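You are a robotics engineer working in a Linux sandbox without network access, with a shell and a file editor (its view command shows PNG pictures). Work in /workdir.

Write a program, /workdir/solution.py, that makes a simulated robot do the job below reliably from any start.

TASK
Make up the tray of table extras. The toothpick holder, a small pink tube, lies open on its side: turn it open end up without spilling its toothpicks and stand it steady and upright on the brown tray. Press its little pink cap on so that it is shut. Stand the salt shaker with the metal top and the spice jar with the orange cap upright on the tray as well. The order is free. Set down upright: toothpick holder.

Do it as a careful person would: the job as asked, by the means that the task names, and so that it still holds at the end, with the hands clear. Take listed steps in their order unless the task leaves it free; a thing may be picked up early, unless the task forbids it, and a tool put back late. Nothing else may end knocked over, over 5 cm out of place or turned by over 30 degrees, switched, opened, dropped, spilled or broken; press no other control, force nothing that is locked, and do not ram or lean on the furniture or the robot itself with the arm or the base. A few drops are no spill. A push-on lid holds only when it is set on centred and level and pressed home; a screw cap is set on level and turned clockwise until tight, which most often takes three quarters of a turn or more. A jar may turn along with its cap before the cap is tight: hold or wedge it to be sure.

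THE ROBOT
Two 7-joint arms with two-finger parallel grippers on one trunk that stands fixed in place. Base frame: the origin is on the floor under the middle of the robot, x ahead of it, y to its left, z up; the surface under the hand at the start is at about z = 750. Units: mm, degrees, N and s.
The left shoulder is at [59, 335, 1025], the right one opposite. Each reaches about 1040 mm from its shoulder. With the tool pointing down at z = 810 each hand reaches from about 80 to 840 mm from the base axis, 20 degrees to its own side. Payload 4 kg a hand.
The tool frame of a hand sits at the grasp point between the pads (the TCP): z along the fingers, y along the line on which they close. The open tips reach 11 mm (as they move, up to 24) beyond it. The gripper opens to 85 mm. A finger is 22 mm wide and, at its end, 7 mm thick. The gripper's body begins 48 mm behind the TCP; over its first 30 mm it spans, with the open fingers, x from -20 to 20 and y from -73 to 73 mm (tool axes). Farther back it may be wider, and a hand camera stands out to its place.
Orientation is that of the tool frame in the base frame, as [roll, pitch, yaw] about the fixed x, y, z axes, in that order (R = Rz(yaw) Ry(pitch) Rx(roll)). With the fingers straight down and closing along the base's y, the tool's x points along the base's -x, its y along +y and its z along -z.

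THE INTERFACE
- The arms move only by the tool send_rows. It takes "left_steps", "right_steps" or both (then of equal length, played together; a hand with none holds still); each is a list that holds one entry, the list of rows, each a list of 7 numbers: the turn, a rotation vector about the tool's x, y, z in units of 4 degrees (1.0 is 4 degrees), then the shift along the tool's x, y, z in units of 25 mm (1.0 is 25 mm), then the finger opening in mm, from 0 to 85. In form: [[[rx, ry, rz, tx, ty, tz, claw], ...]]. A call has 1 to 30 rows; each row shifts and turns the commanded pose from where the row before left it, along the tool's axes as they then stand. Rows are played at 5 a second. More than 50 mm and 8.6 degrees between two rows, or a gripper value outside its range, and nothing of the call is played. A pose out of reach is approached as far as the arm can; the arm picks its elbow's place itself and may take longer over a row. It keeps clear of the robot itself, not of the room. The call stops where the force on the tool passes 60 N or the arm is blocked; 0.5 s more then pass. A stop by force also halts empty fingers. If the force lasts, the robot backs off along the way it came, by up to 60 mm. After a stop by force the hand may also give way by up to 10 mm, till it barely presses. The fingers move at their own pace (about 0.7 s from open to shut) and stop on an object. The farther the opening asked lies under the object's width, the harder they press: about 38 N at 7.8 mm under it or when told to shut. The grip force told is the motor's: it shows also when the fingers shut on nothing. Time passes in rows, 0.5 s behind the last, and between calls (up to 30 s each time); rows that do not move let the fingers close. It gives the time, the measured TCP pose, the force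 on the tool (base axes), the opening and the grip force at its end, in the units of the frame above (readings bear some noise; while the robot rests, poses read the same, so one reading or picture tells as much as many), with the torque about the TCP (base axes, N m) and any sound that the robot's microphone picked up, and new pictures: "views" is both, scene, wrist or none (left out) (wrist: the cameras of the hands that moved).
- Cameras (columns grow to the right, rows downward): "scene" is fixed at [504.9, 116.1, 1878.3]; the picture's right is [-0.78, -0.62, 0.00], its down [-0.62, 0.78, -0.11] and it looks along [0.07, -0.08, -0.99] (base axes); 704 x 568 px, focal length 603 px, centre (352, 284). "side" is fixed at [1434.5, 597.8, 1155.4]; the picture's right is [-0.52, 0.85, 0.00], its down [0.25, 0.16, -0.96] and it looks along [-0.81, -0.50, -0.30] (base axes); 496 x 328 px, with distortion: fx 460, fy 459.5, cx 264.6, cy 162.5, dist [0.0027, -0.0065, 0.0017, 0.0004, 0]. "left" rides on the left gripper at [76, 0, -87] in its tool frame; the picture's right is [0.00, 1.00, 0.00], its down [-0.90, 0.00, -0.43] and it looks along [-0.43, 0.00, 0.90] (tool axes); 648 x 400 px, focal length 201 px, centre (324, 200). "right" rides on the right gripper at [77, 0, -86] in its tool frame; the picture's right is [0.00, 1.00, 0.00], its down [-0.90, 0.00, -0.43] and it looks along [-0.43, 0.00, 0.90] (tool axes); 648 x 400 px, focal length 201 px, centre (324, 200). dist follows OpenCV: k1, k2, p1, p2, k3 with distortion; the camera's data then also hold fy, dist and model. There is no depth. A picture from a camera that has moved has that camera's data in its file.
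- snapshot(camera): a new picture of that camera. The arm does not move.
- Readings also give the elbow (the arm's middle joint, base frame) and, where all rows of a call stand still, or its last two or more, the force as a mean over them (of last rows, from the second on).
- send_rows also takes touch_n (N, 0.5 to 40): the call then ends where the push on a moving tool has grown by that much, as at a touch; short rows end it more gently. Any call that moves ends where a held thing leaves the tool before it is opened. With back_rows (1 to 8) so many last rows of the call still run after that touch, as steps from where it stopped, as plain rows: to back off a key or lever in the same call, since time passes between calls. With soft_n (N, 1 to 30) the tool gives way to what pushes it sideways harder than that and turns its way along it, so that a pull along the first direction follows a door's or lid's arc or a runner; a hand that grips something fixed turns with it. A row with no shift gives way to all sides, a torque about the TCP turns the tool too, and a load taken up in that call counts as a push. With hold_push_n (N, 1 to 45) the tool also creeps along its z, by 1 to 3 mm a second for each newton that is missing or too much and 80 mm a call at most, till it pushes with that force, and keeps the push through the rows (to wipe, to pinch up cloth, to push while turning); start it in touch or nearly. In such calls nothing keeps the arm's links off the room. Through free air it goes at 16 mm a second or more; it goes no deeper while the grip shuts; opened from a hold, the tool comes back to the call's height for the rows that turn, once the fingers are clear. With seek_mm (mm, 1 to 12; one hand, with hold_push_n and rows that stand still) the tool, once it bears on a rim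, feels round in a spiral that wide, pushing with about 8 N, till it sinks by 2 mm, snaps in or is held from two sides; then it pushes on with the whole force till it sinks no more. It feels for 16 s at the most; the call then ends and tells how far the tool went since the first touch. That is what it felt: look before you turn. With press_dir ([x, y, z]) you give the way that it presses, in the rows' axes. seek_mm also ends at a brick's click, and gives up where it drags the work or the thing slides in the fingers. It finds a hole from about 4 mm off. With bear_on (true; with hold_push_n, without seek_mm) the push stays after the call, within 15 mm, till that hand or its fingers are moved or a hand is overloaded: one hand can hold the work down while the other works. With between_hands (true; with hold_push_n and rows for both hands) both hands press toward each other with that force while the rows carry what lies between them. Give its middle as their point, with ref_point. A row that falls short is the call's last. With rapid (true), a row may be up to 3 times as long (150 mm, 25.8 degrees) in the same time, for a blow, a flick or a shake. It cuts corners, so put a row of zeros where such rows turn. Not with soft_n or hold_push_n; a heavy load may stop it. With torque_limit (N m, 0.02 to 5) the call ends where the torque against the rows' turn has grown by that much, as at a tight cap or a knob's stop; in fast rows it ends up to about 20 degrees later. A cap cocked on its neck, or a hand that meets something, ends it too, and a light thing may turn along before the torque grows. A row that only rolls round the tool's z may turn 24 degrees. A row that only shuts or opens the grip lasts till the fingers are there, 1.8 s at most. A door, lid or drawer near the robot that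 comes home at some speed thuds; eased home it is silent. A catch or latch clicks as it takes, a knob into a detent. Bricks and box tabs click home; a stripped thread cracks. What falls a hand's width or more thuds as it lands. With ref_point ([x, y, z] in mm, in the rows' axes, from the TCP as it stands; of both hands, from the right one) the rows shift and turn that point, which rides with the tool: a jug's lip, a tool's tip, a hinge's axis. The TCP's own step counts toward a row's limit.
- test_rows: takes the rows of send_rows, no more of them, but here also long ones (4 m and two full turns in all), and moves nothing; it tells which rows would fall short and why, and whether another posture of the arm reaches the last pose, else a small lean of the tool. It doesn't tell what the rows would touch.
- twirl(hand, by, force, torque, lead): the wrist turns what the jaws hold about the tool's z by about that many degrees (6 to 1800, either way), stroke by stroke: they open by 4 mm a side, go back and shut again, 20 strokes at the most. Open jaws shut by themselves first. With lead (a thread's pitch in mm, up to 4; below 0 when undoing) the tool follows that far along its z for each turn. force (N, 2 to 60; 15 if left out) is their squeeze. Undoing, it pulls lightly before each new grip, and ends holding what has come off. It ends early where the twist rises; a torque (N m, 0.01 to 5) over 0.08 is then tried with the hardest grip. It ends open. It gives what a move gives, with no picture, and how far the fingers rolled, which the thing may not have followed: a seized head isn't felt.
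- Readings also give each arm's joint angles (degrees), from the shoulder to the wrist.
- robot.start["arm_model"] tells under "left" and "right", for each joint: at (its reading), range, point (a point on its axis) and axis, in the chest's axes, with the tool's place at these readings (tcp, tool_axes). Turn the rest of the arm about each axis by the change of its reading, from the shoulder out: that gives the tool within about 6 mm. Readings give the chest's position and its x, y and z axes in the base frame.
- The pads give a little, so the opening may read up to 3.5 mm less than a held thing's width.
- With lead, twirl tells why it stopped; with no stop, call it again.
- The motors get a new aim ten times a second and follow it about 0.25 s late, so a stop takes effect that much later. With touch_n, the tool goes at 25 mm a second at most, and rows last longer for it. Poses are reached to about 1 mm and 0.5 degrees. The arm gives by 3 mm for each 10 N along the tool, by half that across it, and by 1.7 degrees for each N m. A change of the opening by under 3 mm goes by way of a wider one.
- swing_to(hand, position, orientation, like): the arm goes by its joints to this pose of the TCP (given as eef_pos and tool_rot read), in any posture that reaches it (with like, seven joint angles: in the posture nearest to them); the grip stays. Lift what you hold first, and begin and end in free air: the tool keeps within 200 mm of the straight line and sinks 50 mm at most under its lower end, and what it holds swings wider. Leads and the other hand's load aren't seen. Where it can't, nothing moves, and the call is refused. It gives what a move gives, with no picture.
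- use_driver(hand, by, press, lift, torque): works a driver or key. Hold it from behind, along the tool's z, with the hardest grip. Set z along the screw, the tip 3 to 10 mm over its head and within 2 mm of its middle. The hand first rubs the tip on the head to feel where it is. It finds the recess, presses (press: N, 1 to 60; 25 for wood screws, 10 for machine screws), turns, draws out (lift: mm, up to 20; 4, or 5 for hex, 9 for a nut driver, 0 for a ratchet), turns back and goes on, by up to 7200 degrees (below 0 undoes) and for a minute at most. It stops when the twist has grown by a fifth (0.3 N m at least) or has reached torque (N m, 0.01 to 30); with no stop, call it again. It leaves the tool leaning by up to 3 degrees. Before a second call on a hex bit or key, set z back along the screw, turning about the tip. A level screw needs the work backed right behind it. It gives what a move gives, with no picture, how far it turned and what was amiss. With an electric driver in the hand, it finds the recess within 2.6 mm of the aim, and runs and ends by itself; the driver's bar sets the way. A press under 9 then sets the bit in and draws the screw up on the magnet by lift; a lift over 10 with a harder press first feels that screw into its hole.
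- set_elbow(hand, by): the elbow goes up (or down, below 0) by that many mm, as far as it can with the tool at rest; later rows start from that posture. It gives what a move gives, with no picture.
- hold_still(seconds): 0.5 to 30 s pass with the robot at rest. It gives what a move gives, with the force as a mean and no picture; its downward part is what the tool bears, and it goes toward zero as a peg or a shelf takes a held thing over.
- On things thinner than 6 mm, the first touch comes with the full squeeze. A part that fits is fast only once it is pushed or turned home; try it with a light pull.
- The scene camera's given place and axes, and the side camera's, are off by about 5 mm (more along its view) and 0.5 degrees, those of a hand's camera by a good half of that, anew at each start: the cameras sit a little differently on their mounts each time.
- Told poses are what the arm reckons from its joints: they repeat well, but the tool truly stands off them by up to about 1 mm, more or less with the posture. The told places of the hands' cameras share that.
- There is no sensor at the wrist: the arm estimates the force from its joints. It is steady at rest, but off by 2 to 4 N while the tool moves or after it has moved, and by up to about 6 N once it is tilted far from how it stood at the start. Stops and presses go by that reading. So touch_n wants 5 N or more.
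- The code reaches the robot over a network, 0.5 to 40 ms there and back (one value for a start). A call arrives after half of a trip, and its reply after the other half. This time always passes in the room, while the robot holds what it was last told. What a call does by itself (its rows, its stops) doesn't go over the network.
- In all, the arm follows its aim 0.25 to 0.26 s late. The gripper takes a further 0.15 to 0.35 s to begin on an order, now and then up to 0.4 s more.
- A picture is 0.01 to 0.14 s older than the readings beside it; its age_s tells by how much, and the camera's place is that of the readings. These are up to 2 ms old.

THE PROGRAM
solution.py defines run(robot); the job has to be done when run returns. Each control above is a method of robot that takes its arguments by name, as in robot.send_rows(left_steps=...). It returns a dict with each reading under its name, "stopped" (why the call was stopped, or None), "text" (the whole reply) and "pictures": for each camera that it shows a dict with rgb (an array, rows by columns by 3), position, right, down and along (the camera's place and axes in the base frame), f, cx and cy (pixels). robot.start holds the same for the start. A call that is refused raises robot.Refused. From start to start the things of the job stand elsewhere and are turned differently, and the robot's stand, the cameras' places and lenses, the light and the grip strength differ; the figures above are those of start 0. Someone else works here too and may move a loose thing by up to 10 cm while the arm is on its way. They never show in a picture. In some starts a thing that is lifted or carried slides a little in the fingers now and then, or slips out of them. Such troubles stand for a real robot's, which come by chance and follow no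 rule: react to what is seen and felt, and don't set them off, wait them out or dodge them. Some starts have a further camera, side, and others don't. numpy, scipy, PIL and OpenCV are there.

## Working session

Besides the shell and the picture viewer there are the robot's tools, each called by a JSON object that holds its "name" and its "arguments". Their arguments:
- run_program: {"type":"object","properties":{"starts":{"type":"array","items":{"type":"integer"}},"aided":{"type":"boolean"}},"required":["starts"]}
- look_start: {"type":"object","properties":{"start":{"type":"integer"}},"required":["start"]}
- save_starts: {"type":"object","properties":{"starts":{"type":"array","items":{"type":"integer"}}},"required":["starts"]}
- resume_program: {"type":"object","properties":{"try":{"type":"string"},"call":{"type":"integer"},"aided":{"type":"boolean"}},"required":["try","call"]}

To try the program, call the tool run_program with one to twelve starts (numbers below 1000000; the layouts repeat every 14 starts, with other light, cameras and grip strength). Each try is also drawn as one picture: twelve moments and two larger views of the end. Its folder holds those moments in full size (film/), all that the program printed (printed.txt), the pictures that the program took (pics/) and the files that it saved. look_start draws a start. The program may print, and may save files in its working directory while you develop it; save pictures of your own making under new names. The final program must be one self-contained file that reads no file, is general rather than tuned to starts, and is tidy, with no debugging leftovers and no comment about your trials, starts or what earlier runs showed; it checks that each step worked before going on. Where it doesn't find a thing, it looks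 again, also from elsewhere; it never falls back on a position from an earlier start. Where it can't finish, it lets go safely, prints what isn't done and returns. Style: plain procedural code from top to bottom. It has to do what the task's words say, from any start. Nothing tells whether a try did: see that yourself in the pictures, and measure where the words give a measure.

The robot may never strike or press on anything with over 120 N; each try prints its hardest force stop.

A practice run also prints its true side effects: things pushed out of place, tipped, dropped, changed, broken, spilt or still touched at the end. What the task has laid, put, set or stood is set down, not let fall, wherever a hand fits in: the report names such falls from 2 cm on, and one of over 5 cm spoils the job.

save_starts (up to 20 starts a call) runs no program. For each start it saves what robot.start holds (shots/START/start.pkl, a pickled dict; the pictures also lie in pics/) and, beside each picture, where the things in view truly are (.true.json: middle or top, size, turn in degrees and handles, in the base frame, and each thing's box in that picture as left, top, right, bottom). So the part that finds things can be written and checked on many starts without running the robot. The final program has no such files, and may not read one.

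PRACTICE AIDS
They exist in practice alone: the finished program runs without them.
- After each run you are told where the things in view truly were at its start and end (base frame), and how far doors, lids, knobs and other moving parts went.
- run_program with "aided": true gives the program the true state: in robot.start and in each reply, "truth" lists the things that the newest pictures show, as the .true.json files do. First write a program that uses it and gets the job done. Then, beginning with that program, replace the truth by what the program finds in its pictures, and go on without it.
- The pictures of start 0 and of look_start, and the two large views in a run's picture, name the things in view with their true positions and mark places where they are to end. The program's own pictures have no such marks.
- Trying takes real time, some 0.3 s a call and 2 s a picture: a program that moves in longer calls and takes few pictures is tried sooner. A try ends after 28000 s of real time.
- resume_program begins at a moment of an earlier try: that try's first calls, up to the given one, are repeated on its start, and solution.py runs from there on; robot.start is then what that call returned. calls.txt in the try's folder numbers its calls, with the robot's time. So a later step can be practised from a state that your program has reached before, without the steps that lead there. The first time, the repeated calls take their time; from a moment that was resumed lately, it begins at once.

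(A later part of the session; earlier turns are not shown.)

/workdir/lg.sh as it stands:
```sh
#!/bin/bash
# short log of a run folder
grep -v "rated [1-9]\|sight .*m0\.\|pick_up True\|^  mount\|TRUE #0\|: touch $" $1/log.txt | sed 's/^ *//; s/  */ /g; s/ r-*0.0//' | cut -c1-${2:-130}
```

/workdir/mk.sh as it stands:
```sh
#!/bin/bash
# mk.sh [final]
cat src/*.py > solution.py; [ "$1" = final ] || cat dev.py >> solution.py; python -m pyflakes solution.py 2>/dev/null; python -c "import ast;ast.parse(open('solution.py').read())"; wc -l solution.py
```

```bash
cd /workdir; for r in $(ls -d runs/* | tail -1); do echo == $r; ./lg.sh $r 130 | grep -v "cap in hand" | head -70; done
```

```text
== runs/043_start1011
Traceback (most recent call last):
File "solution.py", line 1373, in run
try: _run(_Robot(robot))
~~~~~~^^^^^^^
File "solution.py", line 1308, in __init__
s.start=pickle.load(open('/workdir/starts/%.0f_%.0f_%.0f.pkl'%tuple(key),'rb'))
~~~~^^^^^^^^^^^^^^^^^^^^^^^^^^^^^^^^^^^^^^^^^^^^^^^^^^^^^^
FileNotFoundError: [Errno 2] No such file or directory: '/workdir/starts/589_24_1864.pkl'

END CRASH FileNotFoundError(2, 'No such file or directory')
```

{"name": "save_starts", "arguments": {"starts": [1011]}}

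```text
shots/1011: start.pkl, pics/000_scene.true.json, pics/000_right.true.json, pics/000_left.true.json, pics/000_side.true.json
```

```bash
cd /workdir; ls shots/1011; cp shots/1011/start.pkl starts/589_24_1864.pkl
```

```text
pics
start.pkl
```

{"name": "resume_program", "arguments": {"try": "042_start1011", "call": 196, "aided": true}}

```text
start 1011: the program ran to its end; ended at 749 s after 189 calls; force stops 0; side effects: none; picture: runs/045_start1011/film.png
truly, at the start (base frame, mm): toothpick holder middle [379.0, -161.0, 764.0], turned -45.0 degrees; canteen tray middle [520.0, 170.0, 761.0], turned -90.0 degrees; salt shaker middle [890.0, 122.0, 794.0], turned -30.0 degrees; spice jar middle [815.0, 247.0, 800.0], turned 166.0 degrees; jug lid middle [582.0, -402.0, 970.0], turned 28.0 degrees; holder cap middle [560.0, -140.0, 755.0], turned -90.0 degrees; water jug middle [560.0, -414.0, 859.0], turned 28.0 degrees; curry plate middle [396.0, -317.0, 764.0], turned -50.0 degrees; chicken scrap middle [730.0, -232.0, 765.0], turned -117.0 degrees; chicken bone middle [745.0, -239.0, 766.0], turned -142.0 degrees; chicken scrap middle [751.0, -259.0, 767.0], turned -70.0 degrees; flatbread piece middle [765.0, -242.0, 758.0]; chicken scrap middle [772.0, -245.0, 765.0], turned -105.0 degrees; bread plate middle [775.0, -255.0, 764.0], turned -80.0 degrees; serving spoon middle [817.0, -257.0, 780.0], turned -125.0 degrees; tumbler middle [630.0, 495.0, 796.0], turned -90.0 degrees
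truly, at the end (base frame, mm): toothpick holder middle [556.0, 31.0, 785.0], turned -130.0 degrees; canteen tray middle [520.0, 170.0, 761.0], turned -90.0 degrees; salt shaker middle [593.0, 244.0, 798.0], turned -58.0 degrees; spice jar middle [460.0, 310.0, 804.0], turned -176.0 degrees; yoghurt plate middle [396.0, -505.0, 764.0], turned -15.0 degrees; jug lid middle [582.0, -402.0, 970.0], turned 28.0 degrees
END #188 t749 cpu 38 True misses 0
```

```bash
cd /workdir; for r in $(ls -d runs/* | tail -1); do echo == $r; ./lg.sh $r 130 | grep -v "cap in hand" | head -70; done
```

```text
== runs/045_start1011
tray [520. 170.] h90 m0.85
#1 t398 ADVANCE cap None
#1 t398 SEARCH holder cap
TRUE #3 t412 cap 551 34 821 180 y -129.0
SEAT
TRUE #33 t471 holder 554 32 785 1 y -130.0
INHAND #33 cap [ 0.4 0.1 11.5] tilt 180 w 28.8 at [553. 32. 822.]
INHAND #39 cap [-0. 0.3 19.8] tilt 180 w 28.8 at [553. 31. 821.]
FINGERTIPS from [553.2 31.2 840.8 -37.2 0. ]
TRUE #46 t494 holder 556 31 785 0 y -130.0
TRUE #46 t494 cap 556 30 821 180 y -129.0
INHAND #50 cap [ 1.9 -0.6 21.7] tilt 180 w 28.8 at [555. 31. 821.]
seat True
#59 t519 ADVANCE cap [467.6 108.6] h53 m0.38
rated 0 ok 0.0s 
#78 t557 ADVANCE cap [432.5 87.4] h32 m0.28
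#80 swing_to REFUSED it found no way there; nothing moved
INHAND #88 cap [-8.9 0.6 24.4] tilt 180 w 28.8 at [434. 86. 759.]
#106 t602 ADVANCE cap [432.9 90. ] LYING h306 m0.27
INHAND #114 cap [ 5.5 1.1 24.8] tilt 90 w 28.8 at [431. 87. 769.]
#132 t645 ADVANCE cap [441.2 82.2] LYING h127 m0.28
#136 t655 pick_up False [454.1 64.1 895.3 127.3 50.1] w 44.7
#140 t664 ADVANCE cap [432.3 89.8] h37 m0.29
INHAND #148 cap [-1. -0.1 21.7] tilt 1 w 28.8 at [432. 91. 760.]
#162 t695 aim [557. 30.6 811.1 -40.2 0. ] holder [557.1 30.5] h50 m0.83
#165 t703 send_rows r [558. 31.7 841.1] F [1.5, -1.0, -0.4] w 28.8 stopped in row 22 (right hand): touch ['heard: snap']
#171 t714 INSPECT
mouth_shade h50 0.98
END #188 t749 cpu 38 True misses 0
```

```bash
cd /workdir; ./mk.sh final; python chk.py; rm -rf src_v6; cp -r src src_v6
```

```text
1293 solution.py
unused top ['run']
move unused set() undefined {'step'} shadows set()
long [] blank3 0
```

{"name": "run_program", "arguments": {"starts": [2005,2006,2007,2008,2009,2010,2011,2012,2013,2014,2015,2016]}}

```text
start 2005: the program ran to its end; ended at 369 s after 185 calls; force stops 0; side effects: none; picture: runs/046_start2005/film.png
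truly, at the start (base frame, mm): toothpick holder middle [379.0, -161.0, 764.0], turned -45.0 degrees; canteen tray middle [520.0, 170.0, 761.0], turned -90.0 degrees; salt shaker middle [890.0, 122.0, 794.0], turned -30.0 degrees; spice jar middle [815.0, 247.0, 800.0], turned 166.0 degrees; jug lid middle [582.0, -402.0, 970.0], turned 28.0 degrees; holder cap middle [560.0, -140.0, 755.0], turned -90.0 degrees; water jug middle [560.0, -414.0, 859.0], turned 28.0 degrees; curry plate middle [396.0, -317.0, 764.0], turned -50.0 degrees; tumbler middle [630.0, 495.0, 796.0], turned -90.0 degrees; chicken scrap middle [730.0, -232.0, 765.0], turned -117.0 degrees; lid middle [815.0, 247.0, 844.0], turned 166.0 degrees; chicken bone middle [745.0, -239.0, 766.0], turned -142.0 degrees; chicken scrap middle [751.0, -259.0, 767.0], turned -70.0 degrees; flatbread piece middle [765.0, -242.0, 758.0]; chicken scrap middle [772.0, -245.0, 765.0], turned -105.0 degrees; mug middle [765.0, 475.0, 797.0], turned 110.0 degrees
truly, at the end (base frame, mm): toothpick holder middle [435.0, 77.0, 785.0], turned -106.0 degrees; canteen tray middle [520.0, 170.0, 761.0], turned -90.0 degrees; salt shaker middle [599.0, 192.0, 798.0], turned 37.0 degrees; spice jar middle [589.0, 302.0, 804.0], turned -171.0 degrees; yoghurt plate middle [396.0, -505.0, 764.0], turned -15.0 degrees; jug lid middle [582.0, -402.0, 970.0], turned 28.0 degrees

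start 2006: the program ran to its end; ended at 366 s after 191 calls; force stops 0; side effects: none; picture: runs/046_start2006/film.png
truly, at the start (base frame, mm): toothpick holder middle [429.0, -111.0, 764.0], turned -45.0 degrees; canteen tray middle [561.0, 242.0, 761.0], turned 86.0 degrees; salt shaker middle [683.0, -51.0, 794.0], turned 166.0 degrees; spice jar middle [891.0, 43.0, 800.0], turned -180.0 degrees; jug lid middle [632.0, -352.0, 970.0], turned 28.0 degrees; curry plate middle [446.0, -267.0, 764.0], turned -50.0 degrees; holder cap middle [610.0, -90.0, 755.0], turned -90.0 degrees; water jug middle [610.0, -364.0, 859.0], turned 28.0 degrees; tumbler middle [680.0, 545.0, 796.0], turned -90.0 degrees
truly, at the end (base frame, mm): toothpick holder middle [485.0, 130.0, 785.0], turned -118.0 degrees; canteen tray middle [561.0, 242.0, 761.0], turned 86.0 degrees; salt shaker middle [627.0, 387.0, 798.0], turned 146.0 degrees; spice jar middle [490.0, 382.0, 804.0], turned -151.0 degrees

start 2007: the program ran to its end; ended at 349 s after 179 calls; force stops 0; side effects: none; picture: runs/046_start2007/film.png
truly, at the start (base frame, mm): toothpick holder middle [429.0, -211.0, 764.0], turned -45.0 degrees; canteen tray middle [570.0, 120.0, 761.0], turned -90.0 degrees; salt shaker middle [663.0, -133.0, 794.0], turned -175.0 degrees; spice jar middle [890.0, 190.0, 800.0], turned 168.0 degrees; jug lid middle [632.0, -452.0, 970.0], turned 28.0 degrees; curry plate middle [446.0, -367.0, 764.0], turned -50.0 degrees; water jug middle [610.0, -464.0, 859.0], turned 28.0 degrees; holder cap middle [610.0, -190.0, 755.0], turned -90.0 degrees; tumbler middle [680.0, 445.0, 796.0], turned -90.0 degrees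; yoghurt plate middle [446.0, -555.0, 764.0], turned -15.0 degrees; chicken scrap middle [780.0, -282.0, 765.0], turned -117.0 degrees; chicken bone middle [795.0, -289.0, 766.0], turned -142.0 degrees; lid middle [890.0, 190.0, 844.0], turned 168.0 degrees; mug middle [815.0, 425.0, 797.0], turned 110.0 degrees; chicken scrap middle [801.0, -309.0, 767.0], turned -70.0 degrees; jug lid middle [701.0, -620.0, 997.0], turned 2.0 degrees
truly, at the end (base frame, mm): toothpick holder middle [542.0, -2.0, 785.0], turned -108.0 degrees; canteen tray middle [570.0, 120.0, 761.0], turned -90.0 degrees; salt shaker middle [511.0, 272.0, 798.0], turned -170.0 degrees; spice jar middle [636.0, 264.0, 804.0], turned -127.0 degrees; yoghurt plate middle [446.0, -555.0, 764.0], turned -15.0 degrees

start 2008: the program ran to its end; ended at 352 s after 181 calls; force stops 0; side effects: none; picture: runs/046_start2008/film.png
truly, at the start (base frame, mm): toothpick holder middle [379.0, -161.0, 764.0], turned -45.0 degrees; canteen tray middle [460.0, 189.0, 761.0], turned -177.0 degrees; salt shaker middle [797.0, 11.0, 794.0], turned -166.0 degrees; spice jar middle [850.0, 229.0, 800.0], turned 72.0 degrees; tumbler middle [630.0, 495.0, 796.0], turned -90.0 degrees; jug lid middle [582.0, -402.0, 970.0], turned 28.0 degrees; mug middle [765.0, 475.0, 797.0], turned 110.0 degrees; holder cap middle [560.0, -140.0, 755.0], turned -90.0 degrees; curry plate middle [396.0, -317.0, 764.0], turned -50.0 degrees; lid middle [850.0, 229.0, 844.0], turned 72.0 degrees; teaspoon middle [595.0, 630.0, 757.0], turned -84.0 degrees; water jug middle [560.0, -414.0, 859.0], turned 28.0 degrees; chicken scrap middle [730.0, -232.0, 765.0], turned -117.0 degrees; chicken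 bone middle [745.0, -239.0, 766.0], turned -142.0 degrees; small bowl middle [912.0, 465.0, 781.0], turned -90.0 degrees; tumbler middle [935.0, 350.0, 796.0], turned -90.0 degrees
truly, at the end (base frame, mm): toothpick holder middle [466.0, 138.0, 785.0], turned -98.0 degrees; canteen tray middle [460.0, 189.0, 761.0], turned -177.0 degrees; salt shaker middle [597.0, 286.0, 798.0], turned 155.0 degrees; spice jar middle [615.0, 102.0, 804.0], turned 101.0 degrees; yoghurt plate middle [396.0, -505.0, 764.0], turned -15.0 degrees; jug lid middle [582.0, -402.0, 970.0], turned 28.0 degrees

start 2009: the program ran to its end; ended at 401 s after 222 calls; force stops 0; side effects: none; picture: runs/046_start2009/film.png
truly, at the start (base frame, mm): toothpick holder middle [821.0, 111.0, 764.0], turned 135.0 degrees; canteen tray middle [704.0, -191.0, 761.0], turned 6.0 degrees; salt shaker middle [214.0, 102.0, 794.0], turned -143.0 degrees; spice jar middle [327.0, -37.0, 800.0], turned 64.0 degrees; serving spoon middle [383.0, 207.0, 780.0], turned 56.0 degrees; chicken bone middle [455.0, 189.0, 766.0], turned 38.0 degrees; chicken scrap middle [428.0, 195.0, 765.0], turned 75.0 degrees; lid middle [327.0, -37.0, 844.0], turned 64.0 degrees; chicken scrap middle [470.0, 182.0, 765.0], turned 63.0 degrees; chicken scrap middle [449.0, 209.0, 767.0], turned 110.0 degrees; bread plate middle [425.0, 205.0, 764.0], turned 100.0 degrees; flatbread piece middle [435.0, 192.0, 758.0]; jug lid middle [617.0, 353.0, 970.0], turned -152.0 degrees; water jug middle [640.0, 364.0, 859.0], turned -152.0 degrees; holder cap middle [640.0, 90.0, 755.0], turned 90.0 degrees; mug middle [435.0, -525.0, 797.0], turned -70.0 degrees
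truly, at the end (base frame, mm): toothpick holder middle [654.0, -169.0, 785.0], turned 102.0 degrees; canteen tray middle [704.0, -191.0, 761.0], turned 6.0 degrees; salt shaker middle [810.0, -85.0, 798.0], turned 129.0 degrees; spice jar middle [854.0, -240.0, 804.0], turned 62.0 degrees; jug lid middle [549.0, 520.0, 997.0], turned -178.0 degrees; small bowl middle [288.0, -515.0, 781.0], turned 90.0 degrees; tub lid middle [275.0, 600.0, 754.0], turned 98.0 degrees; tumbler middle [265.0, -400.0, 796.0], turned 90.0 degrees; mug middle [435.0, -525.0, 797.0], turned -70.0 degrees; chicken piece middle [343.0, 416.0, 776.0], turned 152.0 degrees; food tub middle [351.0, 395.0, 788.0], turned 129.0 degrees; chicken piece middle [342.0, 378.0, 777.0], turned 130.0 degrees; potato piece middle [373.0, 397.0, 777.0], turned 52.0 degrees; underplate middle [348.0, 391.0, 764.0], turned 110.0 degrees

start 2010: the program ran to its end; ended at 366 s after 188 calls; force stops 0; side effects: none; picture: runs/046_start2010/film.png
truly, at the start (base frame, mm): toothpick holder middle [429.0, -161.0, 764.0], turned -45.0 degrees; canteen tray middle [548.0, 138.0, 761.0], turned -99.0 degrees; salt shaker middle [860.0, -83.0, 794.0], turned -143.0 degrees; spice jar middle [972.0, -82.0, 800.0], turned 146.0 degrees; jug lid middle [632.0, -402.0, 970.0], turned 28.0 degrees; water jug middle [610.0, -414.0, 859.0], turned 28.0 degrees; curry plate middle [446.0, -317.0, 764.0], turned -50.0 degrees; holder cap middle [610.0, -140.0, 755.0], turned -90.0 degrees; yoghurt plate middle [446.0, -505.0, 764.0], turned -15.0 degrees; jug lid middle [701.0, -570.0, 997.0], turned 2.0 degrees; chicken scrap middle [780.0, -232.0, 765.0], turned -117.0 degrees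; water jug middle [679.0, -571.0, 869.0], turned 2.0 degrees; tumbler middle [680.0, 495.0, 796.0], turned -90.0 degrees; chicken bone middle [795.0, -239.0, 766.0], turned -142.0 degrees; chicken scrap middle [801.0, -259.0, 767.0], turned -70.0 degrees; flatbread piece middle [815.0, -242.0, 758.0]
truly, at the end (base frame, mm): toothpick holder middle [570.0, 3.0, 785.0], turned -130.0 degrees; canteen tray middle [548.0, 138.0, 761.0], turned -99.0 degrees; salt shaker middle [479.0, 262.0, 798.0], turned 168.0 degrees; spice jar middle [619.0, 269.0, 804.0], turned -171.0 degrees; yoghurt plate middle [446.0, -505.0, 764.0], turned -15.0 degrees

start 2011: the program ran to its end; ended at 388 s after 195 calls; force stops 0; side effects: none; picture: runs/046_start2011/film.png
truly, at the start (base frame, mm): toothpick holder middle [379.0, -111.0, 764.0], turned -45.0 degrees; canteen tray middle [440.0, 182.0, 761.0], turned 101.0 degrees; salt shaker middle [680.0, 131.0, 794.0], turned -17.0 degrees; spice jar middle [957.0, 62.0, 800.0], turned 29.0 degrees; jug lid middle [582.0, -352.0, 970.0], turned 28.0 degrees; holder cap middle [560.0, -90.0, 755.0], turned -90.0 degrees; curry plate middle [396.0, -267.0, 764.0], turned -50.0 degrees; water jug middle [560.0, -364.0, 859.0], turned 28.0 degrees; chicken scrap middle [730.0, -182.0, 765.0], turned -117.0 degrees; chicken bone middle [745.0, -189.0, 766.0], turned -142.0 degrees; chicken scrap middle [751.0, -209.0, 767.0], turned -70.0 degrees; tumbler middle [630.0, 545.0, 796.0], turned -90.0 degrees; flatbread piece middle [765.0, -192.0, 758.0]; chicken scrap middle [772.0, -195.0, 765.0], turned -105.0 degrees; bread plate middle [775.0, -205.0, 764.0], turned -80.0 degrees; yoghurt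 plate middle [396.0, -455.0, 764.0], turned -15.0 degrees
truly, at the end (base frame, mm): toothpick holder middle [442.0, 70.0, 785.0], turned 132.0 degrees; canteen tray middle [440.0, 182.0, 761.0], turned 101.0 degrees; salt shaker middle [541.0, 187.0, 798.0], turned -6.0 degrees; spice jar middle [508.0, 336.0, 804.0], turned -27.0 degrees; yoghurt plate middle [396.0, -455.0, 764.0], turned -15.0 degrees; paper scrap middle [425.0, -697.0, 751.0], its own corners [[428.0, -664.0, 750.0], [392.0, -705.0, 750.0], [423.0, -731.0, 750.0], [458.0, -689.0, 750.0]], 100% lying open

start 2012: the program ran to its end; ended at 394 s after 207 calls; force stops 0; side effects: none; picture: runs/046_start2012/film.png
truly, at the start (base frame, mm): toothpick holder middle [479.0, -161.0, 764.0], turned -45.0 degrees; canteen tray middle [543.0, 204.0, 761.0], turned -85.0 degrees; salt shaker middle [969.0, -44.0, 794.0], turned -71.0 degrees; spice jar middle [987.0, 81.0, 800.0], turned -62.0 degrees; jug lid middle [682.0, -402.0, 970.0], turned 28.0 degrees; curry plate middle [496.0, -317.0, 764.0], turned -50.0 degrees; water jug middle [660.0, -414.0, 859.0], turned 28.0 degrees; holder cap middle [660.0, -140.0, 755.0], turned -90.0 degrees; yoghurt plate middle [496.0, -505.0, 764.0], turned -15.0 degrees; jug lid middle [751.0, -570.0, 997.0], turned 2.0 degrees; chicken scrap middle [830.0, -232.0, 765.0], turned -117.0 degrees; tumbler middle [730.0, 495.0, 796.0], turned -90.0 degrees; chicken bone middle [845.0, -239.0, 766.0], turned -142.0 degrees; chicken scrap middle [851.0, -259.0, 767.0], turned -70.0 degrees
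truly, at the end (base frame, mm): toothpick holder middle [486.0, 80.0, 785.0], turned 148.0 degrees; canteen tray middle [543.0, 204.0, 761.0], turned -85.0 degrees; salt shaker middle [576.0, 174.0, 798.0], turned -44.0 degrees; spice jar middle [585.0, 340.0, 804.0], turned -87.0 degrees

start 2013: the program ran to its end; ended at 358 s after 185 calls; force stops 0; side effects: none; picture: runs/046_start2013/film.png
truly, at the start (base frame, mm): toothpick holder middle [429.0, -211.0, 764.0], turned -45.0 degrees; canteen tray middle [626.0, 93.0, 761.0], turned 8.0 degrees; salt shaker middle [722.0, -139.0, 794.0], turned 142.0 degrees; spice jar middle [904.0, 240.0, 800.0], turned -92.0 degrees; jug lid middle [632.0, -452.0, 970.0], turned 28.0 degrees; holder cap middle [610.0, -190.0, 755.0], turned -90.0 degrees; curry plate middle [446.0, -367.0, 764.0], turned -50.0 degrees; water jug middle [610.0, -464.0, 859.0], turned 28.0 degrees; tumbler middle [680.0, 445.0, 796.0], turned -90.0 degrees; chicken scrap middle [780.0, -282.0, 765.0], turned -117.0 degrees; chicken bone middle [795.0, -289.0, 766.0], turned -142.0 degrees; chicken scrap middle [801.0, -309.0, 767.0], turned -70.0 degrees; mug middle [815.0, 425.0, 797.0], turned 110.0 degrees; lid middle [904.0, 240.0, 844.0], turned -92.0 degrees; flatbread piece middle [815.0, -292.0, 758.0]; chicken scrap middle [822.0, -295.0, 765.0], turned -105.0 degrees
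truly, at the end (base frame, mm): toothpick holder middle [516.0, 15.0, 785.0], turned -114.0 degrees; canteen tray middle [626.0, 93.0, 761.0], turned 8.0 degrees; salt shaker middle [762.0, 133.0, 798.0], turned 145.0 degrees; spice jar middle [751.0, 41.0, 804.0], turned -154.0 degrees; yoghurt plate middle [446.0, -555.0, 764.0], turned -15.0 degrees

start 2014: the program ran to its end; ended at 371 s after 195 calls; force stops 0; side effects: none; picture: runs/046_start2014/film.png
truly, at the start (base frame, mm): toothpick holder middle [821.0, 111.0, 764.0], turned 135.0 degrees; canteen tray middle [691.0, -162.0, 761.0], turned 90.0 degrees; salt shaker middle [581.0, 171.0, 794.0], turned 131.0 degrees; spice jar middle [226.0, -142.0, 800.0], turned -65.0 degrees; jug lid middle [617.0, 353.0, 970.0], turned -152.0 degrees; chicken scrap middle [470.0, 182.0, 765.0], turned 63.0 degrees; chicken bone middle [455.0, 189.0, 766.0], turned 38.0 degrees; chicken scrap middle [449.0, 209.0, 767.0], turned 110.0 degrees; chicken scrap middle [428.0, 195.0, 765.0], turned 75.0 degrees; bread plate middle [425.0, 205.0, 764.0], turned 100.0 degrees; flatbread piece middle [435.0, 192.0, 758.0]; serving spoon middle [383.0, 207.0, 780.0], turned 56.0 degrees; water jug middle [640.0, 364.0, 859.0], turned -152.0 degrees; holder cap middle [640.0, 90.0, 755.0], turned 90.0 degrees; lid middle [226.0, -142.0, 844.0], turned -65.0 degrees; jug lid middle [549.0, 520.0, 997.0], turned -178.0 degrees
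truly, at the end (base frame, mm): toothpick holder middle [652.0, -85.0, 785.0], turned 111.0 degrees; canteen tray middle [691.0, -162.0, 761.0], turned 90.0 degrees; salt shaker middle [771.0, -310.0, 798.0], turned 117.0 degrees; spice jar middle [624.0, -305.0, 804.0], turned -21.0 degrees; small bowl middle [288.0, -515.0, 781.0], turned 90.0 degrees; tub lid middle [275.0, 600.0, 754.0], turned 98.0 degrees; tumbler middle [265.0, -400.0, 796.0], turned 90.0 degrees; mug middle [435.0, -525.0, 797.0], turned -70.0 degrees; chicken piece middle [343.0, 416.0, 776.0], turned 152.0 degrees; food tub middle [351.0, 395.0, 788.0], turned 129.0 degrees; chicken piece middle [342.0, 378.0, 777.0], turned 130.0 degrees; potato piece middle [373.0, 397.0, 777.0], turned 52.0 degrees; underplate middle [348.0, 391.0, 764.0], turned 110.0 degrees

start 2015: the program ran to its end; ended at 1081 s after 531 calls; force stops 0; side effects: salt tipped; picture: runs/046_start2015/film.png
truly, at the start (base frame, mm): toothpick holder middle [379.0, -211.0, 764.0], turned -45.0 degrees; canteen tray middle [431.0, 139.0, 761.0], turned -95.0 degrees; salt shaker middle [845.0, 10.0, 794.0], turned 156.0 degrees; spice jar middle [892.0, 207.0, 800.0], turned -77.0 degrees; jug lid middle [582.0, -452.0, 970.0], turned 28.0 degrees; holder cap middle [560.0, -190.0, 755.0], turned -90.0 degrees; water jug middle [560.0, -464.0, 859.0], turned 28.0 degrees; curry plate middle [396.0, -367.0, 764.0], turned -50.0 degrees; tumbler middle [630.0, 445.0, 796.0], turned -90.0 degrees; chicken scrap middle [730.0, -282.0, 765.0], turned -117.0 degrees; chicken bone middle [745.0, -289.0, 766.0], turned -142.0 degrees; chicken scrap middle [751.0, -309.0, 767.0], turned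 -70.0 degrees; flatbread piece middle [765.0, -292.0, 758.0]; chicken scrap middle [772.0, -295.0, 765.0], turned -105.0 degrees; bread plate middle [775.0, -305.0, 764.0], turned -80.0 degrees; mug middle [765.0, 425.0, 797.0], turned 110.0 degrees
truly, at the end (base frame, mm): toothpick holder middle [476.0, 21.0, 785.0], turned -139.0 degrees; canteen tray middle [431.0, 140.0, 761.0], turned -95.0 degrees; salt shaker middle [393.0, 193.0, 772.0], turned 40.0 degrees; spice jar middle [501.0, 233.0, 804.0], turned -30.0 degrees; jug lid middle [582.0, -452.0, 970.0], turned 28.0 degrees; yoghurt plate middle [396.0, -555.0, 764.0], turned -15.0 degrees
Not done: the salt shaker is not upright on the tray.

start 2016: the program ran to its end; ended at 363 s after 194 calls; force stops 0; side effects: none; picture: runs/046_start2016/film.png
truly, at the start (base frame, mm): toothpick holder middle [479.0, -161.0, 764.0], turned -45.0 degrees; canteen tray middle [606.0, 224.0, 761.0], turned 90.0 degrees; salt shaker middle [888.0, -100.0, 794.0], turned -84.0 degrees; spice jar middle [1013.0, 260.0, 800.0], turned 6.0 degrees; jug lid middle [682.0, -402.0, 970.0], turned 28.0 degrees; curry plate middle [496.0, -317.0, 764.0], turned -50.0 degrees; water jug middle [660.0, -414.0, 859.0], turned 28.0 degrees; holder cap middle [660.0, -140.0, 755.0], turned -90.0 degrees; yoghurt plate middle [496.0, -505.0, 764.0], turned -15.0 degrees; tumbler middle [730.0, 495.0, 796.0], turned -90.0 degrees; jug lid middle [751.0, -570.0, 997.0], turned 2.0 degrees; chicken scrap middle [830.0, -232.0, 765.0], turned -117.0 degrees
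truly, at the end (base frame, mm): toothpick holder middle [533.0, 112.0, 785.0], turned -117.0 degrees; canteen tray middle [606.0, 224.0, 761.0], turned 90.0 degrees; salt shaker middle [690.0, 363.0, 798.0], turned -8.0 degrees; spice jar middle [549.0, 372.0, 804.0], turned 86.0 degrees
```

```bash
cd /workdir; ls; ls runs/046_start2015 | head -30; cat runs/046_start2015/printed.txt; wc -l runs/046_start2015/calls.txt; ls runs/046_start2015/pics | wc -l
```

```text
an.sh
base.py
chk.py
crops.py
data.py
dev.py
e1.py
e2.py
e3.py
e4.py
e5.py
e6.py
e7.py
e8.py
e9.py
ed1.py
ed10.py
ed11.py
ed2.py
ed3.py
ed4.py
ed5.py
ed6.py
ed7.py
ed8.py
ed9.py
kin.py
lg.sh
lib.py
mk.sh
mont.py
mot.py
pics
pr.sh
runs
shots
sol_final1.py
sol_keep.py
solution.py
src
src_v1
src_v2
src_v3
src_v4
src_v5
src_v6
start0
starts
summ.py
t1.py
t10.py
t11.py
t12.py
t13.py
t14.py
t15.py
t16.py
t17.py
t18.py
t19.py
t2.py
t20.py
t21.py
t22.py
t23.py
t24.py
t25.py
t26.py
t27.py
t28.py
t29.py
t3.py
t30.py
t31.py
t32.py
t33.py
t34.py
t35.py
t4.py
t5.py
t6.py
t7.py
t8.py
t9.py
v
world.pkl
x1.py
x2.py
x3.py
x4.py
x5.py
x6.py
x7.py
x8.py
calls.txt
film
film.png
pics
printed.txt
solution.py
Not done: the salt shaker is not upright on the tray.
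478 runs/046_start2015/calls.txt
168
```

```bash
cd /workdir; cat src/a_head.py src/c_arm.py
```

```text
"""Make up the tray of table extras.

The salt shaker and the spice jar are stood on the tray.  The toothpick holder is laid on the tray,
gripped again at a slant and turned open end up, and its cap is pressed on.

Lengths are in mm and angles in degrees.  A pose is (x, y, z, yaw, lean): the fingers close along a
level line, the hand camera is on the side that yaw points to, and lean tips the fingers from straight
down toward that side.  A thing is a dict: "at" (x, y), "lying", and "heading", which for a lying
thing points from its top to its foot.
"""
import itertools
import re

import cv2
import numpy as np
from scipy.optimize import least_squares
from scipy.spatial.transform import Rotation

SALT, SPICE, HOLDER, CAP = "salt shaker", "spice jar", "toothpick holder", "holder cap"
NAMES = (SALT, SPICE, HOLDER, CAP)
HANDS = ("left", "right")

TABLE, TRAY_FLOOR, TRAY_RIM = 750.0, 754.0, 772.0
TRAY_HALF = np.array([215.0, 160.0])
WORKSPACE = np.array([[130.0, -620.0], [1130.0, 620.0]])
LENGTH = {SALT: 88.0, SPICE: 100.0, HOLDER: 62.0, CAP: 11.0}
RADIUS = {SALT: 21.0, SPICE: 21.5, HOLDER: 14.5, CAP: 14.5}
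# Rings (height over the foot, half width) round the part of each thing that has its telltale colour.
RINGS = {SPICE: [(83, 19.7), (99, 19.7), (100, 18.7)],
         HOLDER: [(0, 13.7), (1.5, 14.5), (62, 14.5)],
         CAP: [(0, 12), (3, 14.5), (9.5, 14.5), (11, 13)]}
CAP_SEAT = 59.0
DOME_HEIGHT, DOME_RADIUS = 78.0, 16.0

OPENING = {SALT: 65.0, SPICE: 65.0, HOLDER: 50.0, CAP: 45.0}
GRIP_HEIGHT = {SALT: 44.0, SPICE: 64.0, HOLDER: 45.0}
FINGER_REACH, FINGER_HALF_WIDTH = 23.6, 11.0
HOVER, CRUISE = 895.0, 1100.0
MOST_GOES = 16
SHOULDER = {"left": np.array([59.0, 335.0, 1025.0]), "right": np.array([59.0, -335.0, 1025.0])}
PARKED = np.array([-60.0, 0, 0, 90, 0, 90, 0])
WRIST_LENGTH = 309.0
CAMERA_PLACE = np.array([76.0, 0.0, -87.0])
UP = np.array([0.0, 0.0, 1.0])

job = {}  # What is known so far: the last readings, the tray, the things and the state of the cap.
random = np.random.default_rng(0)


# ---------------------------------------------------------------- geometry

def wrap(angle, period=360):
    return (np.asarray(angle) + period / 2) % period - period / 2


def toward(angle):
    """Level unit vector(s) at this bearing."""
    return np.stack([np.cos(np.radians(angle)), np.sin(np.radians(angle))], -1)


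def bearing(vector):
    return np.degrees(np.arctan2(vector[..., 1], vector[..., 0]))


def size_of(vector):
    return np.linalg.norm(vector, axis=-1)


def axes_of(pose):
    """The tool's axes, as columns, at the pose(s)."""
    yaw, lean = np.radians(pose[..., 3]), np.radians(pose[..., 4])
    c, s, cl, sl = np.cos(yaw), np.sin(yaw), np.cos(lean), np.sin(lean)
    return np.stack([np.stack([c * cl, s * cl, sl], -1), np.stack([s, -c, 0 * c], -1),
                     np.stack([c * sl, s * sl, -cl], -1)], -1)


def changed(pose, up=0.0, back=0.0, lean=0.0):
    """The pose(s) shifted up, drawn back along the fingers and leant further."""
    result = np.array(pose, float)
    result[..., :3] -= back * axes_of(result)[..., 2]
    result[..., 2] += up
    result[..., 4] += lean
    return result


def at_height(pose, height):
    return changed(pose, up=height - pose[..., 2])


def inside_tray(point):
    """How far the point(s) lie inside the tray's outer edge; below 0 when outside."""
    tray = job["tray"]
    offset = np.asarray(point)[..., :2] - tray["at"]
    over = np.abs(offset @ toward([tray["heading"], tray["heading"] + 90]).T) - (TRAY_HALF - 35)
    return 35 - size_of(np.maximum(over, 0)) - np.minimum(over.max(-1), 0)


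def ground_at(point):
    return np.where(inside_tray(point) > 0, TRAY_FLOOR, TABLE) if "tray" in job else TABLE


def in_workspace(point):
    return bool(np.all(point[:2] > WORKSPACE[0]) and np.all(point[:2] < WORKSPACE[1]))


def placed(name, thing, local):
    """Base-frame places of points given in a thing's own frame, whose z runs from its foot to its top."""
    ahead, aside = np.pad(toward([thing["heading"], thing["heading"] + 90]), ((0, 0), (0, 1)))
    origin = np.array([*thing["at"], ground_at(thing["at"]) + thing.get("rise", 0)])
    if thing["lying"]:
        return origin + UP * RADIUS[name] + ahead * LENGTH[name] / 2 + local @ np.array([UP, aside, -ahead])
    return origin + local @ np.array([ahead, aside, UP])


def ring_points(rings, square=False):
    """Points on circles, or on squares with rounded corners."""
    unit = toward(np.arange(0, 360, 7.5))
    if square:
        unit = unit / (np.abs(unit) ** 3.6).sum(1, keepdims=True) ** (1 / 3.6)
    return np.vstack([np.column_stack([unit * half, np.full(len(unit), height)]) for height, half in rings])


def coloured_part(name):
    """Points round the coloured part of a thing, in its own frame."""
    rings = RINGS[name]
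    if name == HOLDER and job["shut"]:
        rings = rings + [(CAP_SEAT + height, half) for height, half in RINGS[CAP]]
    return ring_points(rings, square=name != SPICE)


# ---------------------------------------------------------------- moving the arms

def reading(hand, name):
    return np.array(job["now"][f"{hand}_{name}"], float)


def tool_axes(hand):
    return Rotation.from_euler("xyz", reading(hand, "tool_rot"), degrees=True).as_matrix()


def pose_of(hand):
    axes = tool_axes(hand)
    angles = np.arctan2([axes[0, 1], axes[2, 0]], [-axes[1, 1], -axes[2, 2]])
    return np.concatenate([reading(hand, "eef_pos"), np.degrees(angles)])


def forward(hand, postures):
    """For each row of joint angles: the TCP, the tool's axes, and a point on and the axis of each joint."""
    start = job["robot"].start
    model = start["arm_model"][hand]
    turn = np.tile(np.transpose(start["chest axes"]), (len(postures), 1, 1))
    shift = np.array(start["chest position"])
    points, axes = [], []
    for point, axis, change in zip(model["point"], model["axis"], np.radians(postures - model["at"]).T):
        points.append(turn @ point + shift)
        axes.append(turn @ axis)
        turn = turn @ Rotation.from_rotvec(np.outer(change, axis)).as_matrix()
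        shift = points[-1] - turn @ point
    return turn @ model["tcp"] + shift, turn @ np.transpose(model["tool_axes"]), np.stack(points, 1), np.stack(axes, 1)


def follow(hand, postures, poses, rounds):
    """The postures that reach the poses with the least joint motion, what they miss by, and the elbow's height."""
    for _ in range(rounds):
        tcp, turn, points, axes = forward(hand, postures)
        jacobian = np.concatenate([np.cross(axes, tcp[:, None] - points) / WRIST_LENGTH, axes], 2)
        error = np.hstack([(poses[:, :3] - tcp) / WRIST_LENGTH,
                           Rotation.from_matrix(axes_of(poses) @ turn.transpose(0, 2, 1)).as_rotvec()])
        damped = jacobian.transpose(0, 2, 1) @ jacobian + 1e-3 * np.eye(6)
        step = (jacobian @ np.linalg.solve(damped, error[..., None]))[..., 0]
        postures = postures + np.degrees(step / np.maximum(1, 2 * np.abs(step).max(1, keepdims=True)))
    return postures, size_of(error) * WRIST_LENGTH, points[:, 3, 2]


def wrist_span(hand, pose):
    return changed(pose, back=WRIST_LENGTH)[..., :3] - SHOULDER[hand]


def raised(hand, pose):
    """The pose(s) at cruising height, drawn toward the shoulder as far as the arm's reach asks."""
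    high = at_height(pose, CRUISE)
    span = wrist_span(hand, high)
    share = np.sqrt(680 ** 2 - span[..., 2] ** 2) / size_of(span[..., :2])
    high[..., :2] -= span[..., :2] * np.maximum(1 - share, 0)[..., None]
    return high


def send(hand, rows, **options):
    """Play rows and listen for the cap; true if they ran to their end."""
    try:
        job["now"] = job["robot"].send_rows(**{f"{hand}_steps": [rows]}, **options)
    except job["robot"].Refused:
        return False
    job["heard"] += re.findall(r"\b(snap|pop)\b", job["now"]["text"])
    return not job["now"]["stopped"]


def set_fingers(hand, opening):
    job["opening"][hand] = opening
    send(hand, [[0.0] * 6 + [opening]])


def move(hand, *poses, step=25.0, **options):
    """Go through the poses along straight lines; true if the hand arrives."""
    last, axes, rows = pose_of(hand), tool_axes(hand), []
    for pose in poses:
        way = pose - last
        way[3] = wrap(way[3])
        count = int(max(size_of(way[:3]) / step, size_of(way[3:]) / 6)) + 1
        for share in np.arange(1, count + 1) / count:
            next_axes = axes_of(last + share * way)
            turn = Rotation.from_matrix(axes.T @ next_axes).as_rotvec(degrees=True)
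            rows.append([*(turn / 4).tolist(), *(way[:3] @ axes / count / 25).tolist(), job["opening"][hand]])
            axes = next_axes
        last = pose
    if not all(send(hand, rows[first:first + 30], **options) for first in range(0, len(rows), 30)):
        return False
    if size_of(pose_of(hand)[:3] - last[:3]) > 2.5:
        job["now"] = job["robot"].hold_still(seconds=1.0)
    return size_of(pose_of(hand)[:3] - last[:3]) < 6


def rise(hand):
    """Go straight up out of the things, and on to cruising height."""
    pose = pose_of(hand)
    if pose[2] < CRUISE - 10:
        clear = at_height(pose, max(pose[2], HOVER))
        move(hand, clear, raised(hand, clear))


def swing_once(hand, posture):
    """Go to a posture by the joints, or to one like it that keeps the hand high; false if that is refused."""
    while forward(hand, posture[None])[0][0, 2] < CRUISE - 10 and posture[1] > -60:
        posture[1] -= 3
    tcp, axes = forward(hand, posture[None])[:2]
    orientation = Rotation.from_matrix(axes[0]).as_euler("xyz", degrees=True)
    try:
        job["now"] = job["robot"].swing_to(hand=hand, position=tcp[0].tolist(), orientation=orientation.tolist(),
                                           like=posture.tolist())
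    except job["robot"].Refused:
        return False
    return not job["now"]["stopped"]


def swing(hand, goal):
    """Take the arm in stages to a posture, or nearly, with the hand high over the table; true if it gets there."""
    rise(hand)
    start = reading(hand, "joint angles")
    stages = int(np.abs(goal - start).max() / 60) + 1
    for stage in range(1, stages + 1):
        there = any(swing_once(hand, start + (goal - start) * (stage - short) / stages) for short in (0, 0.2, 0.4))
    return there


def park(hand):
    """Take the arm out of the scene camera's view and of the other arm's way."""
    if np.abs(reading(hand, "joint angles") - PARKED).max() > 20:
        swing(hand, PARKED)


def enter(hand, posture, pose, opening):
    """Bring this hand in from above to the first pose of a path, with the other one out of the way."""
    park(HANDS[hand == "left"])
    if not swing(hand, posture):
        return False
    job["opening"][hand] = opening
    return move(hand, raised(hand, pose), pose)


# ---------------------------------------------------------------- choosing a path

def hand_balls(opening):
    """Balls (x, y, z, radius in the tool frame) that together cover the hand and the wrist."""
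    half = opening / 2
    paired = np.array([[6, half + 3, 17, 5.5], [-6, half + 3, 17, 5.5], [0, half + 4, -3, 12], [0, half + 18, -30, 16],
                       [0, 52, -65, 18], [0, 18, -70, 22], [55, 22, -151, 30]])
    single = [[0, 0, -110, 40], [-45, 0, -100, 22], [81, 0, -100, 22], [0, 0, -160, 47], [0, 0, -230, 47],
              [0, 0, -WRIST_LENGTH, 55]]
    return np.vstack([paired, paired * [1, -1, 1, 1], single])


def thing_balls(name):
    """The centres of three balls, as thick as the thing, that fill it."""
    heights = np.linspace(RADIUS[name], max(LENGTH[name] - RADIUS[name], RADIUS[name]), 3)
    return placed(name, job["things"][name], np.outer(heights, UP))


def stretches(paths):
    """For each stretch of the paths, poses close together along it."""
    for start, end in zip(paths.swapaxes(0, 1), paths.swapaxes(0, 1)[1:]):
        way = end - start
        count = int(max(size_of(way[:, :3]).max() / 35, size_of(way[:, 3:]).max() / 12)) + 1
        yield start[:, None] + way[:, None] * (np.arange(1, count + 1) / count)[:, None]


def crowding(paths, name):
    """A cost for each path from how near the hand, and the thing that it carries, pass to anything else."""
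    balls = hand_balls(OPENING.get(name, 85))
    fingertips = balls[:, 2] > -10
    balls = np.tile(balls, (len(paths), 1, 1))
    if name:
        grips = paths[:, 2]
        body = thing_balls(name) - job["things"][name]["at"] @ np.eye(2, 3)
        body = (body - UP * grips[:, None, 2:3]) @ axes_of(grips)
        load = np.concatenate([body, np.full((len(paths), 3, 1), RADIUS[name])], 2)
    posts = [((0, 0), 45, 2000)] + [(SHOULDER[hand][:2], 60, 1080) for hand in HANDS]
    for other, thing in job["things"].items():
        if other != name and thing["lying"]:
            posts += [(ball[:2], RADIUS[other] + 4, ball[2] + RADIUS[other]) for ball in thing_balls(other)]
        elif other != name:
            posts.append((thing["at"], RADIUS[other], TRAY_FLOOR + LENGTH[other]))
    gap, risk = np.full(len(paths), np.inf), np.zeros((len(paths), balls.shape[1] + 3))
    for index, poses in enumerate(stretches(paths)):
        parts = np.concatenate([balls, load], 1) if name and 2 <= index <= 5 else balls
        centres = poses[:, :, None, :3] + parts[:, None, :, :3] @ axes_of(poses).swapaxes(-1, -2)
        radii, heights = parts[0, :, 3], centres[..., 2]
        gaps = [np.hypot(np.maximum(size_of(centres[..., :2] - at) - radius, 0), np.maximum(heights - top, 0)) - radii
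                for at, radius, top in posts]
        gaps.append(4 * (heights - radii - TRAY_FLOOR)[..., np.flatnonzero(~fingertips)])
        if "tray" in job:
            inside, above = inside_tray(centres), heights - TRAY_RIM
            gaps.append(4 * (np.max([-inside, above, 0.7 * (inside + above - 2)], 0) - radii))
            clutter, in_view = sample(job["scene"], job["clutter"], centres.reshape(len(paths), -1, 3))
            clutter = np.where(in_view, clutter, 0.2).reshape(heights.shape)
            odds = np.interp(heights - radii - TABLE, [30, 50, 100, 130, 260, 290], [1, 0.5, 0.4, 0.15, 0.1, 0])
            risk[:, :len(radii)] = np.maximum(risk[:, :len(radii)], (clutter * odds).max(1))
        gap = np.min([gap] + [values.min((1, 2)) for values in gaps], 0)
    return np.where(gap > 4, (np.maximum(45 - gap, 0) / 10) ** 2 + 8 * risk.sum(1), np.inf)


def strain(hand, paths):
    """A cost for each path from how near the arm comes to its limits on it, and the best posture to begin it in."""
    wrists = ((0, 60), (0, -60), (90, 60), (-90, 60))
    seeds = np.array([[0, 30, swivel, 80, roll, bend, 0] for swivel in (-35, 0, 35) for roll, bend in wrists], float)
    count, paths = len(paths), np.repeat(paths, len(seeds), 0)
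    seeds = np.tile(seeds, (count, 1))
    mirror = -np.sign(SHOULDER[hand][1])
    seeds[:, 0] = mirror * bearing(wrist_span(hand, paths[:, 0]))
    seeds[:, 6] = wrap(mirror * paths[:, 0, 3] - seeds[:, 0])
    first = postures = wrap(follow(hand, seeds, paths[:, 0], 15)[0])
    low, high = np.transpose(job["robot"].start["arm_model"][hand]["range"])
    cost = np.zeros(len(paths))
    for poses in np.concatenate(list(stretches(paths)), 1).swapaxes(0, 1):
        live = np.flatnonzero(np.isfinite(cost))
        if len(live) == 0:
            break
        postures = postures.copy()
        postures[live], miss, elbow = follow(hand, postures[live], poses[live], 2)
        margin = np.minimum(postures[live] - low, high - postures[live]).min(1)
        here = ((np.maximum(35 - margin, 0) / 10) ** 2 + np.maximum(1200 - elbow, 0) / 60
                + np.maximum(20 - np.abs(postures[live, 5]), 0) / 10
                + np.maximum(postures[live, 0] - 45, 0) / 3)
        cost[live] = np.where((margin > 8) & (miss < 15) & (elbow > 1010), np.maximum(cost[live], here), np.inf)
    cost = (cost + np.abs(first[:, [2, 4]]).sum(1) / 150).reshape(count, -1)
    return cost.min(1), first.reshape(count, -1, 7)[np.arange(count), cost.argmin(1)]


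def rated(paths, costs, name=None):
    """The paths that a hand can follow, best first, as (cost, index, hand, posture to begin in)."""
    ratings = []
    for hand in HANDS:
        reach = size_of(wrist_span(hand, paths))
        chosen = np.flatnonzero((reach.min(1) > 290) & (reach.max(1) < 724) & np.isfinite(costs))[:2000]
        if len(chosen) == 0:
            continue
        whole = paths[chosen]
        whole = np.concatenate([raised(hand, whole[:, :1]), whole, raised(hand, whole[:, -1:])], 1)
        cost = costs[chosen] + crowding(whole, name)
        best = np.argsort(cost + np.maximum(reach[chosen].max(1) - 690, 0) / 10)[:200]
        best = best[np.isfinite(cost[best])]
        if len(best):
            more, postures = strain(hand, whole[best])
            ratings += zip(cost[best] + more, chosen[best], itertools.repeat(hand), postures)
    return sorted((rating for rating in ratings if np.isfinite(rating[0])), key=lambda rating: rating[0])


def begin_best(paths, costs, name=None):
    """Bring a hand to the first pose of the best of these paths; the hand and the path's index, or None.

    A path costs more each time that one has been begun at the same place from the same side.
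    """
    repeats = sum((size_of(paths[:, 0, :2] - pose[:2]) < 35) & (np.abs(wrap(paths[:, 0, 3] - pose[3])) < 40)
                  for pose in job["begun"])
    ratings = rated(paths, costs + 3 * repeats, name)
    for _, index, hand, posture in ratings[:1] + ratings[len(ratings) // 4::len(ratings) // 3 + 1]:
        if enter(hand, posture, paths[index, 0], OPENING.get(name, 85.0)):
            job["begun"].append(paths[index, 0].copy())
            return hand, index
    return None
```

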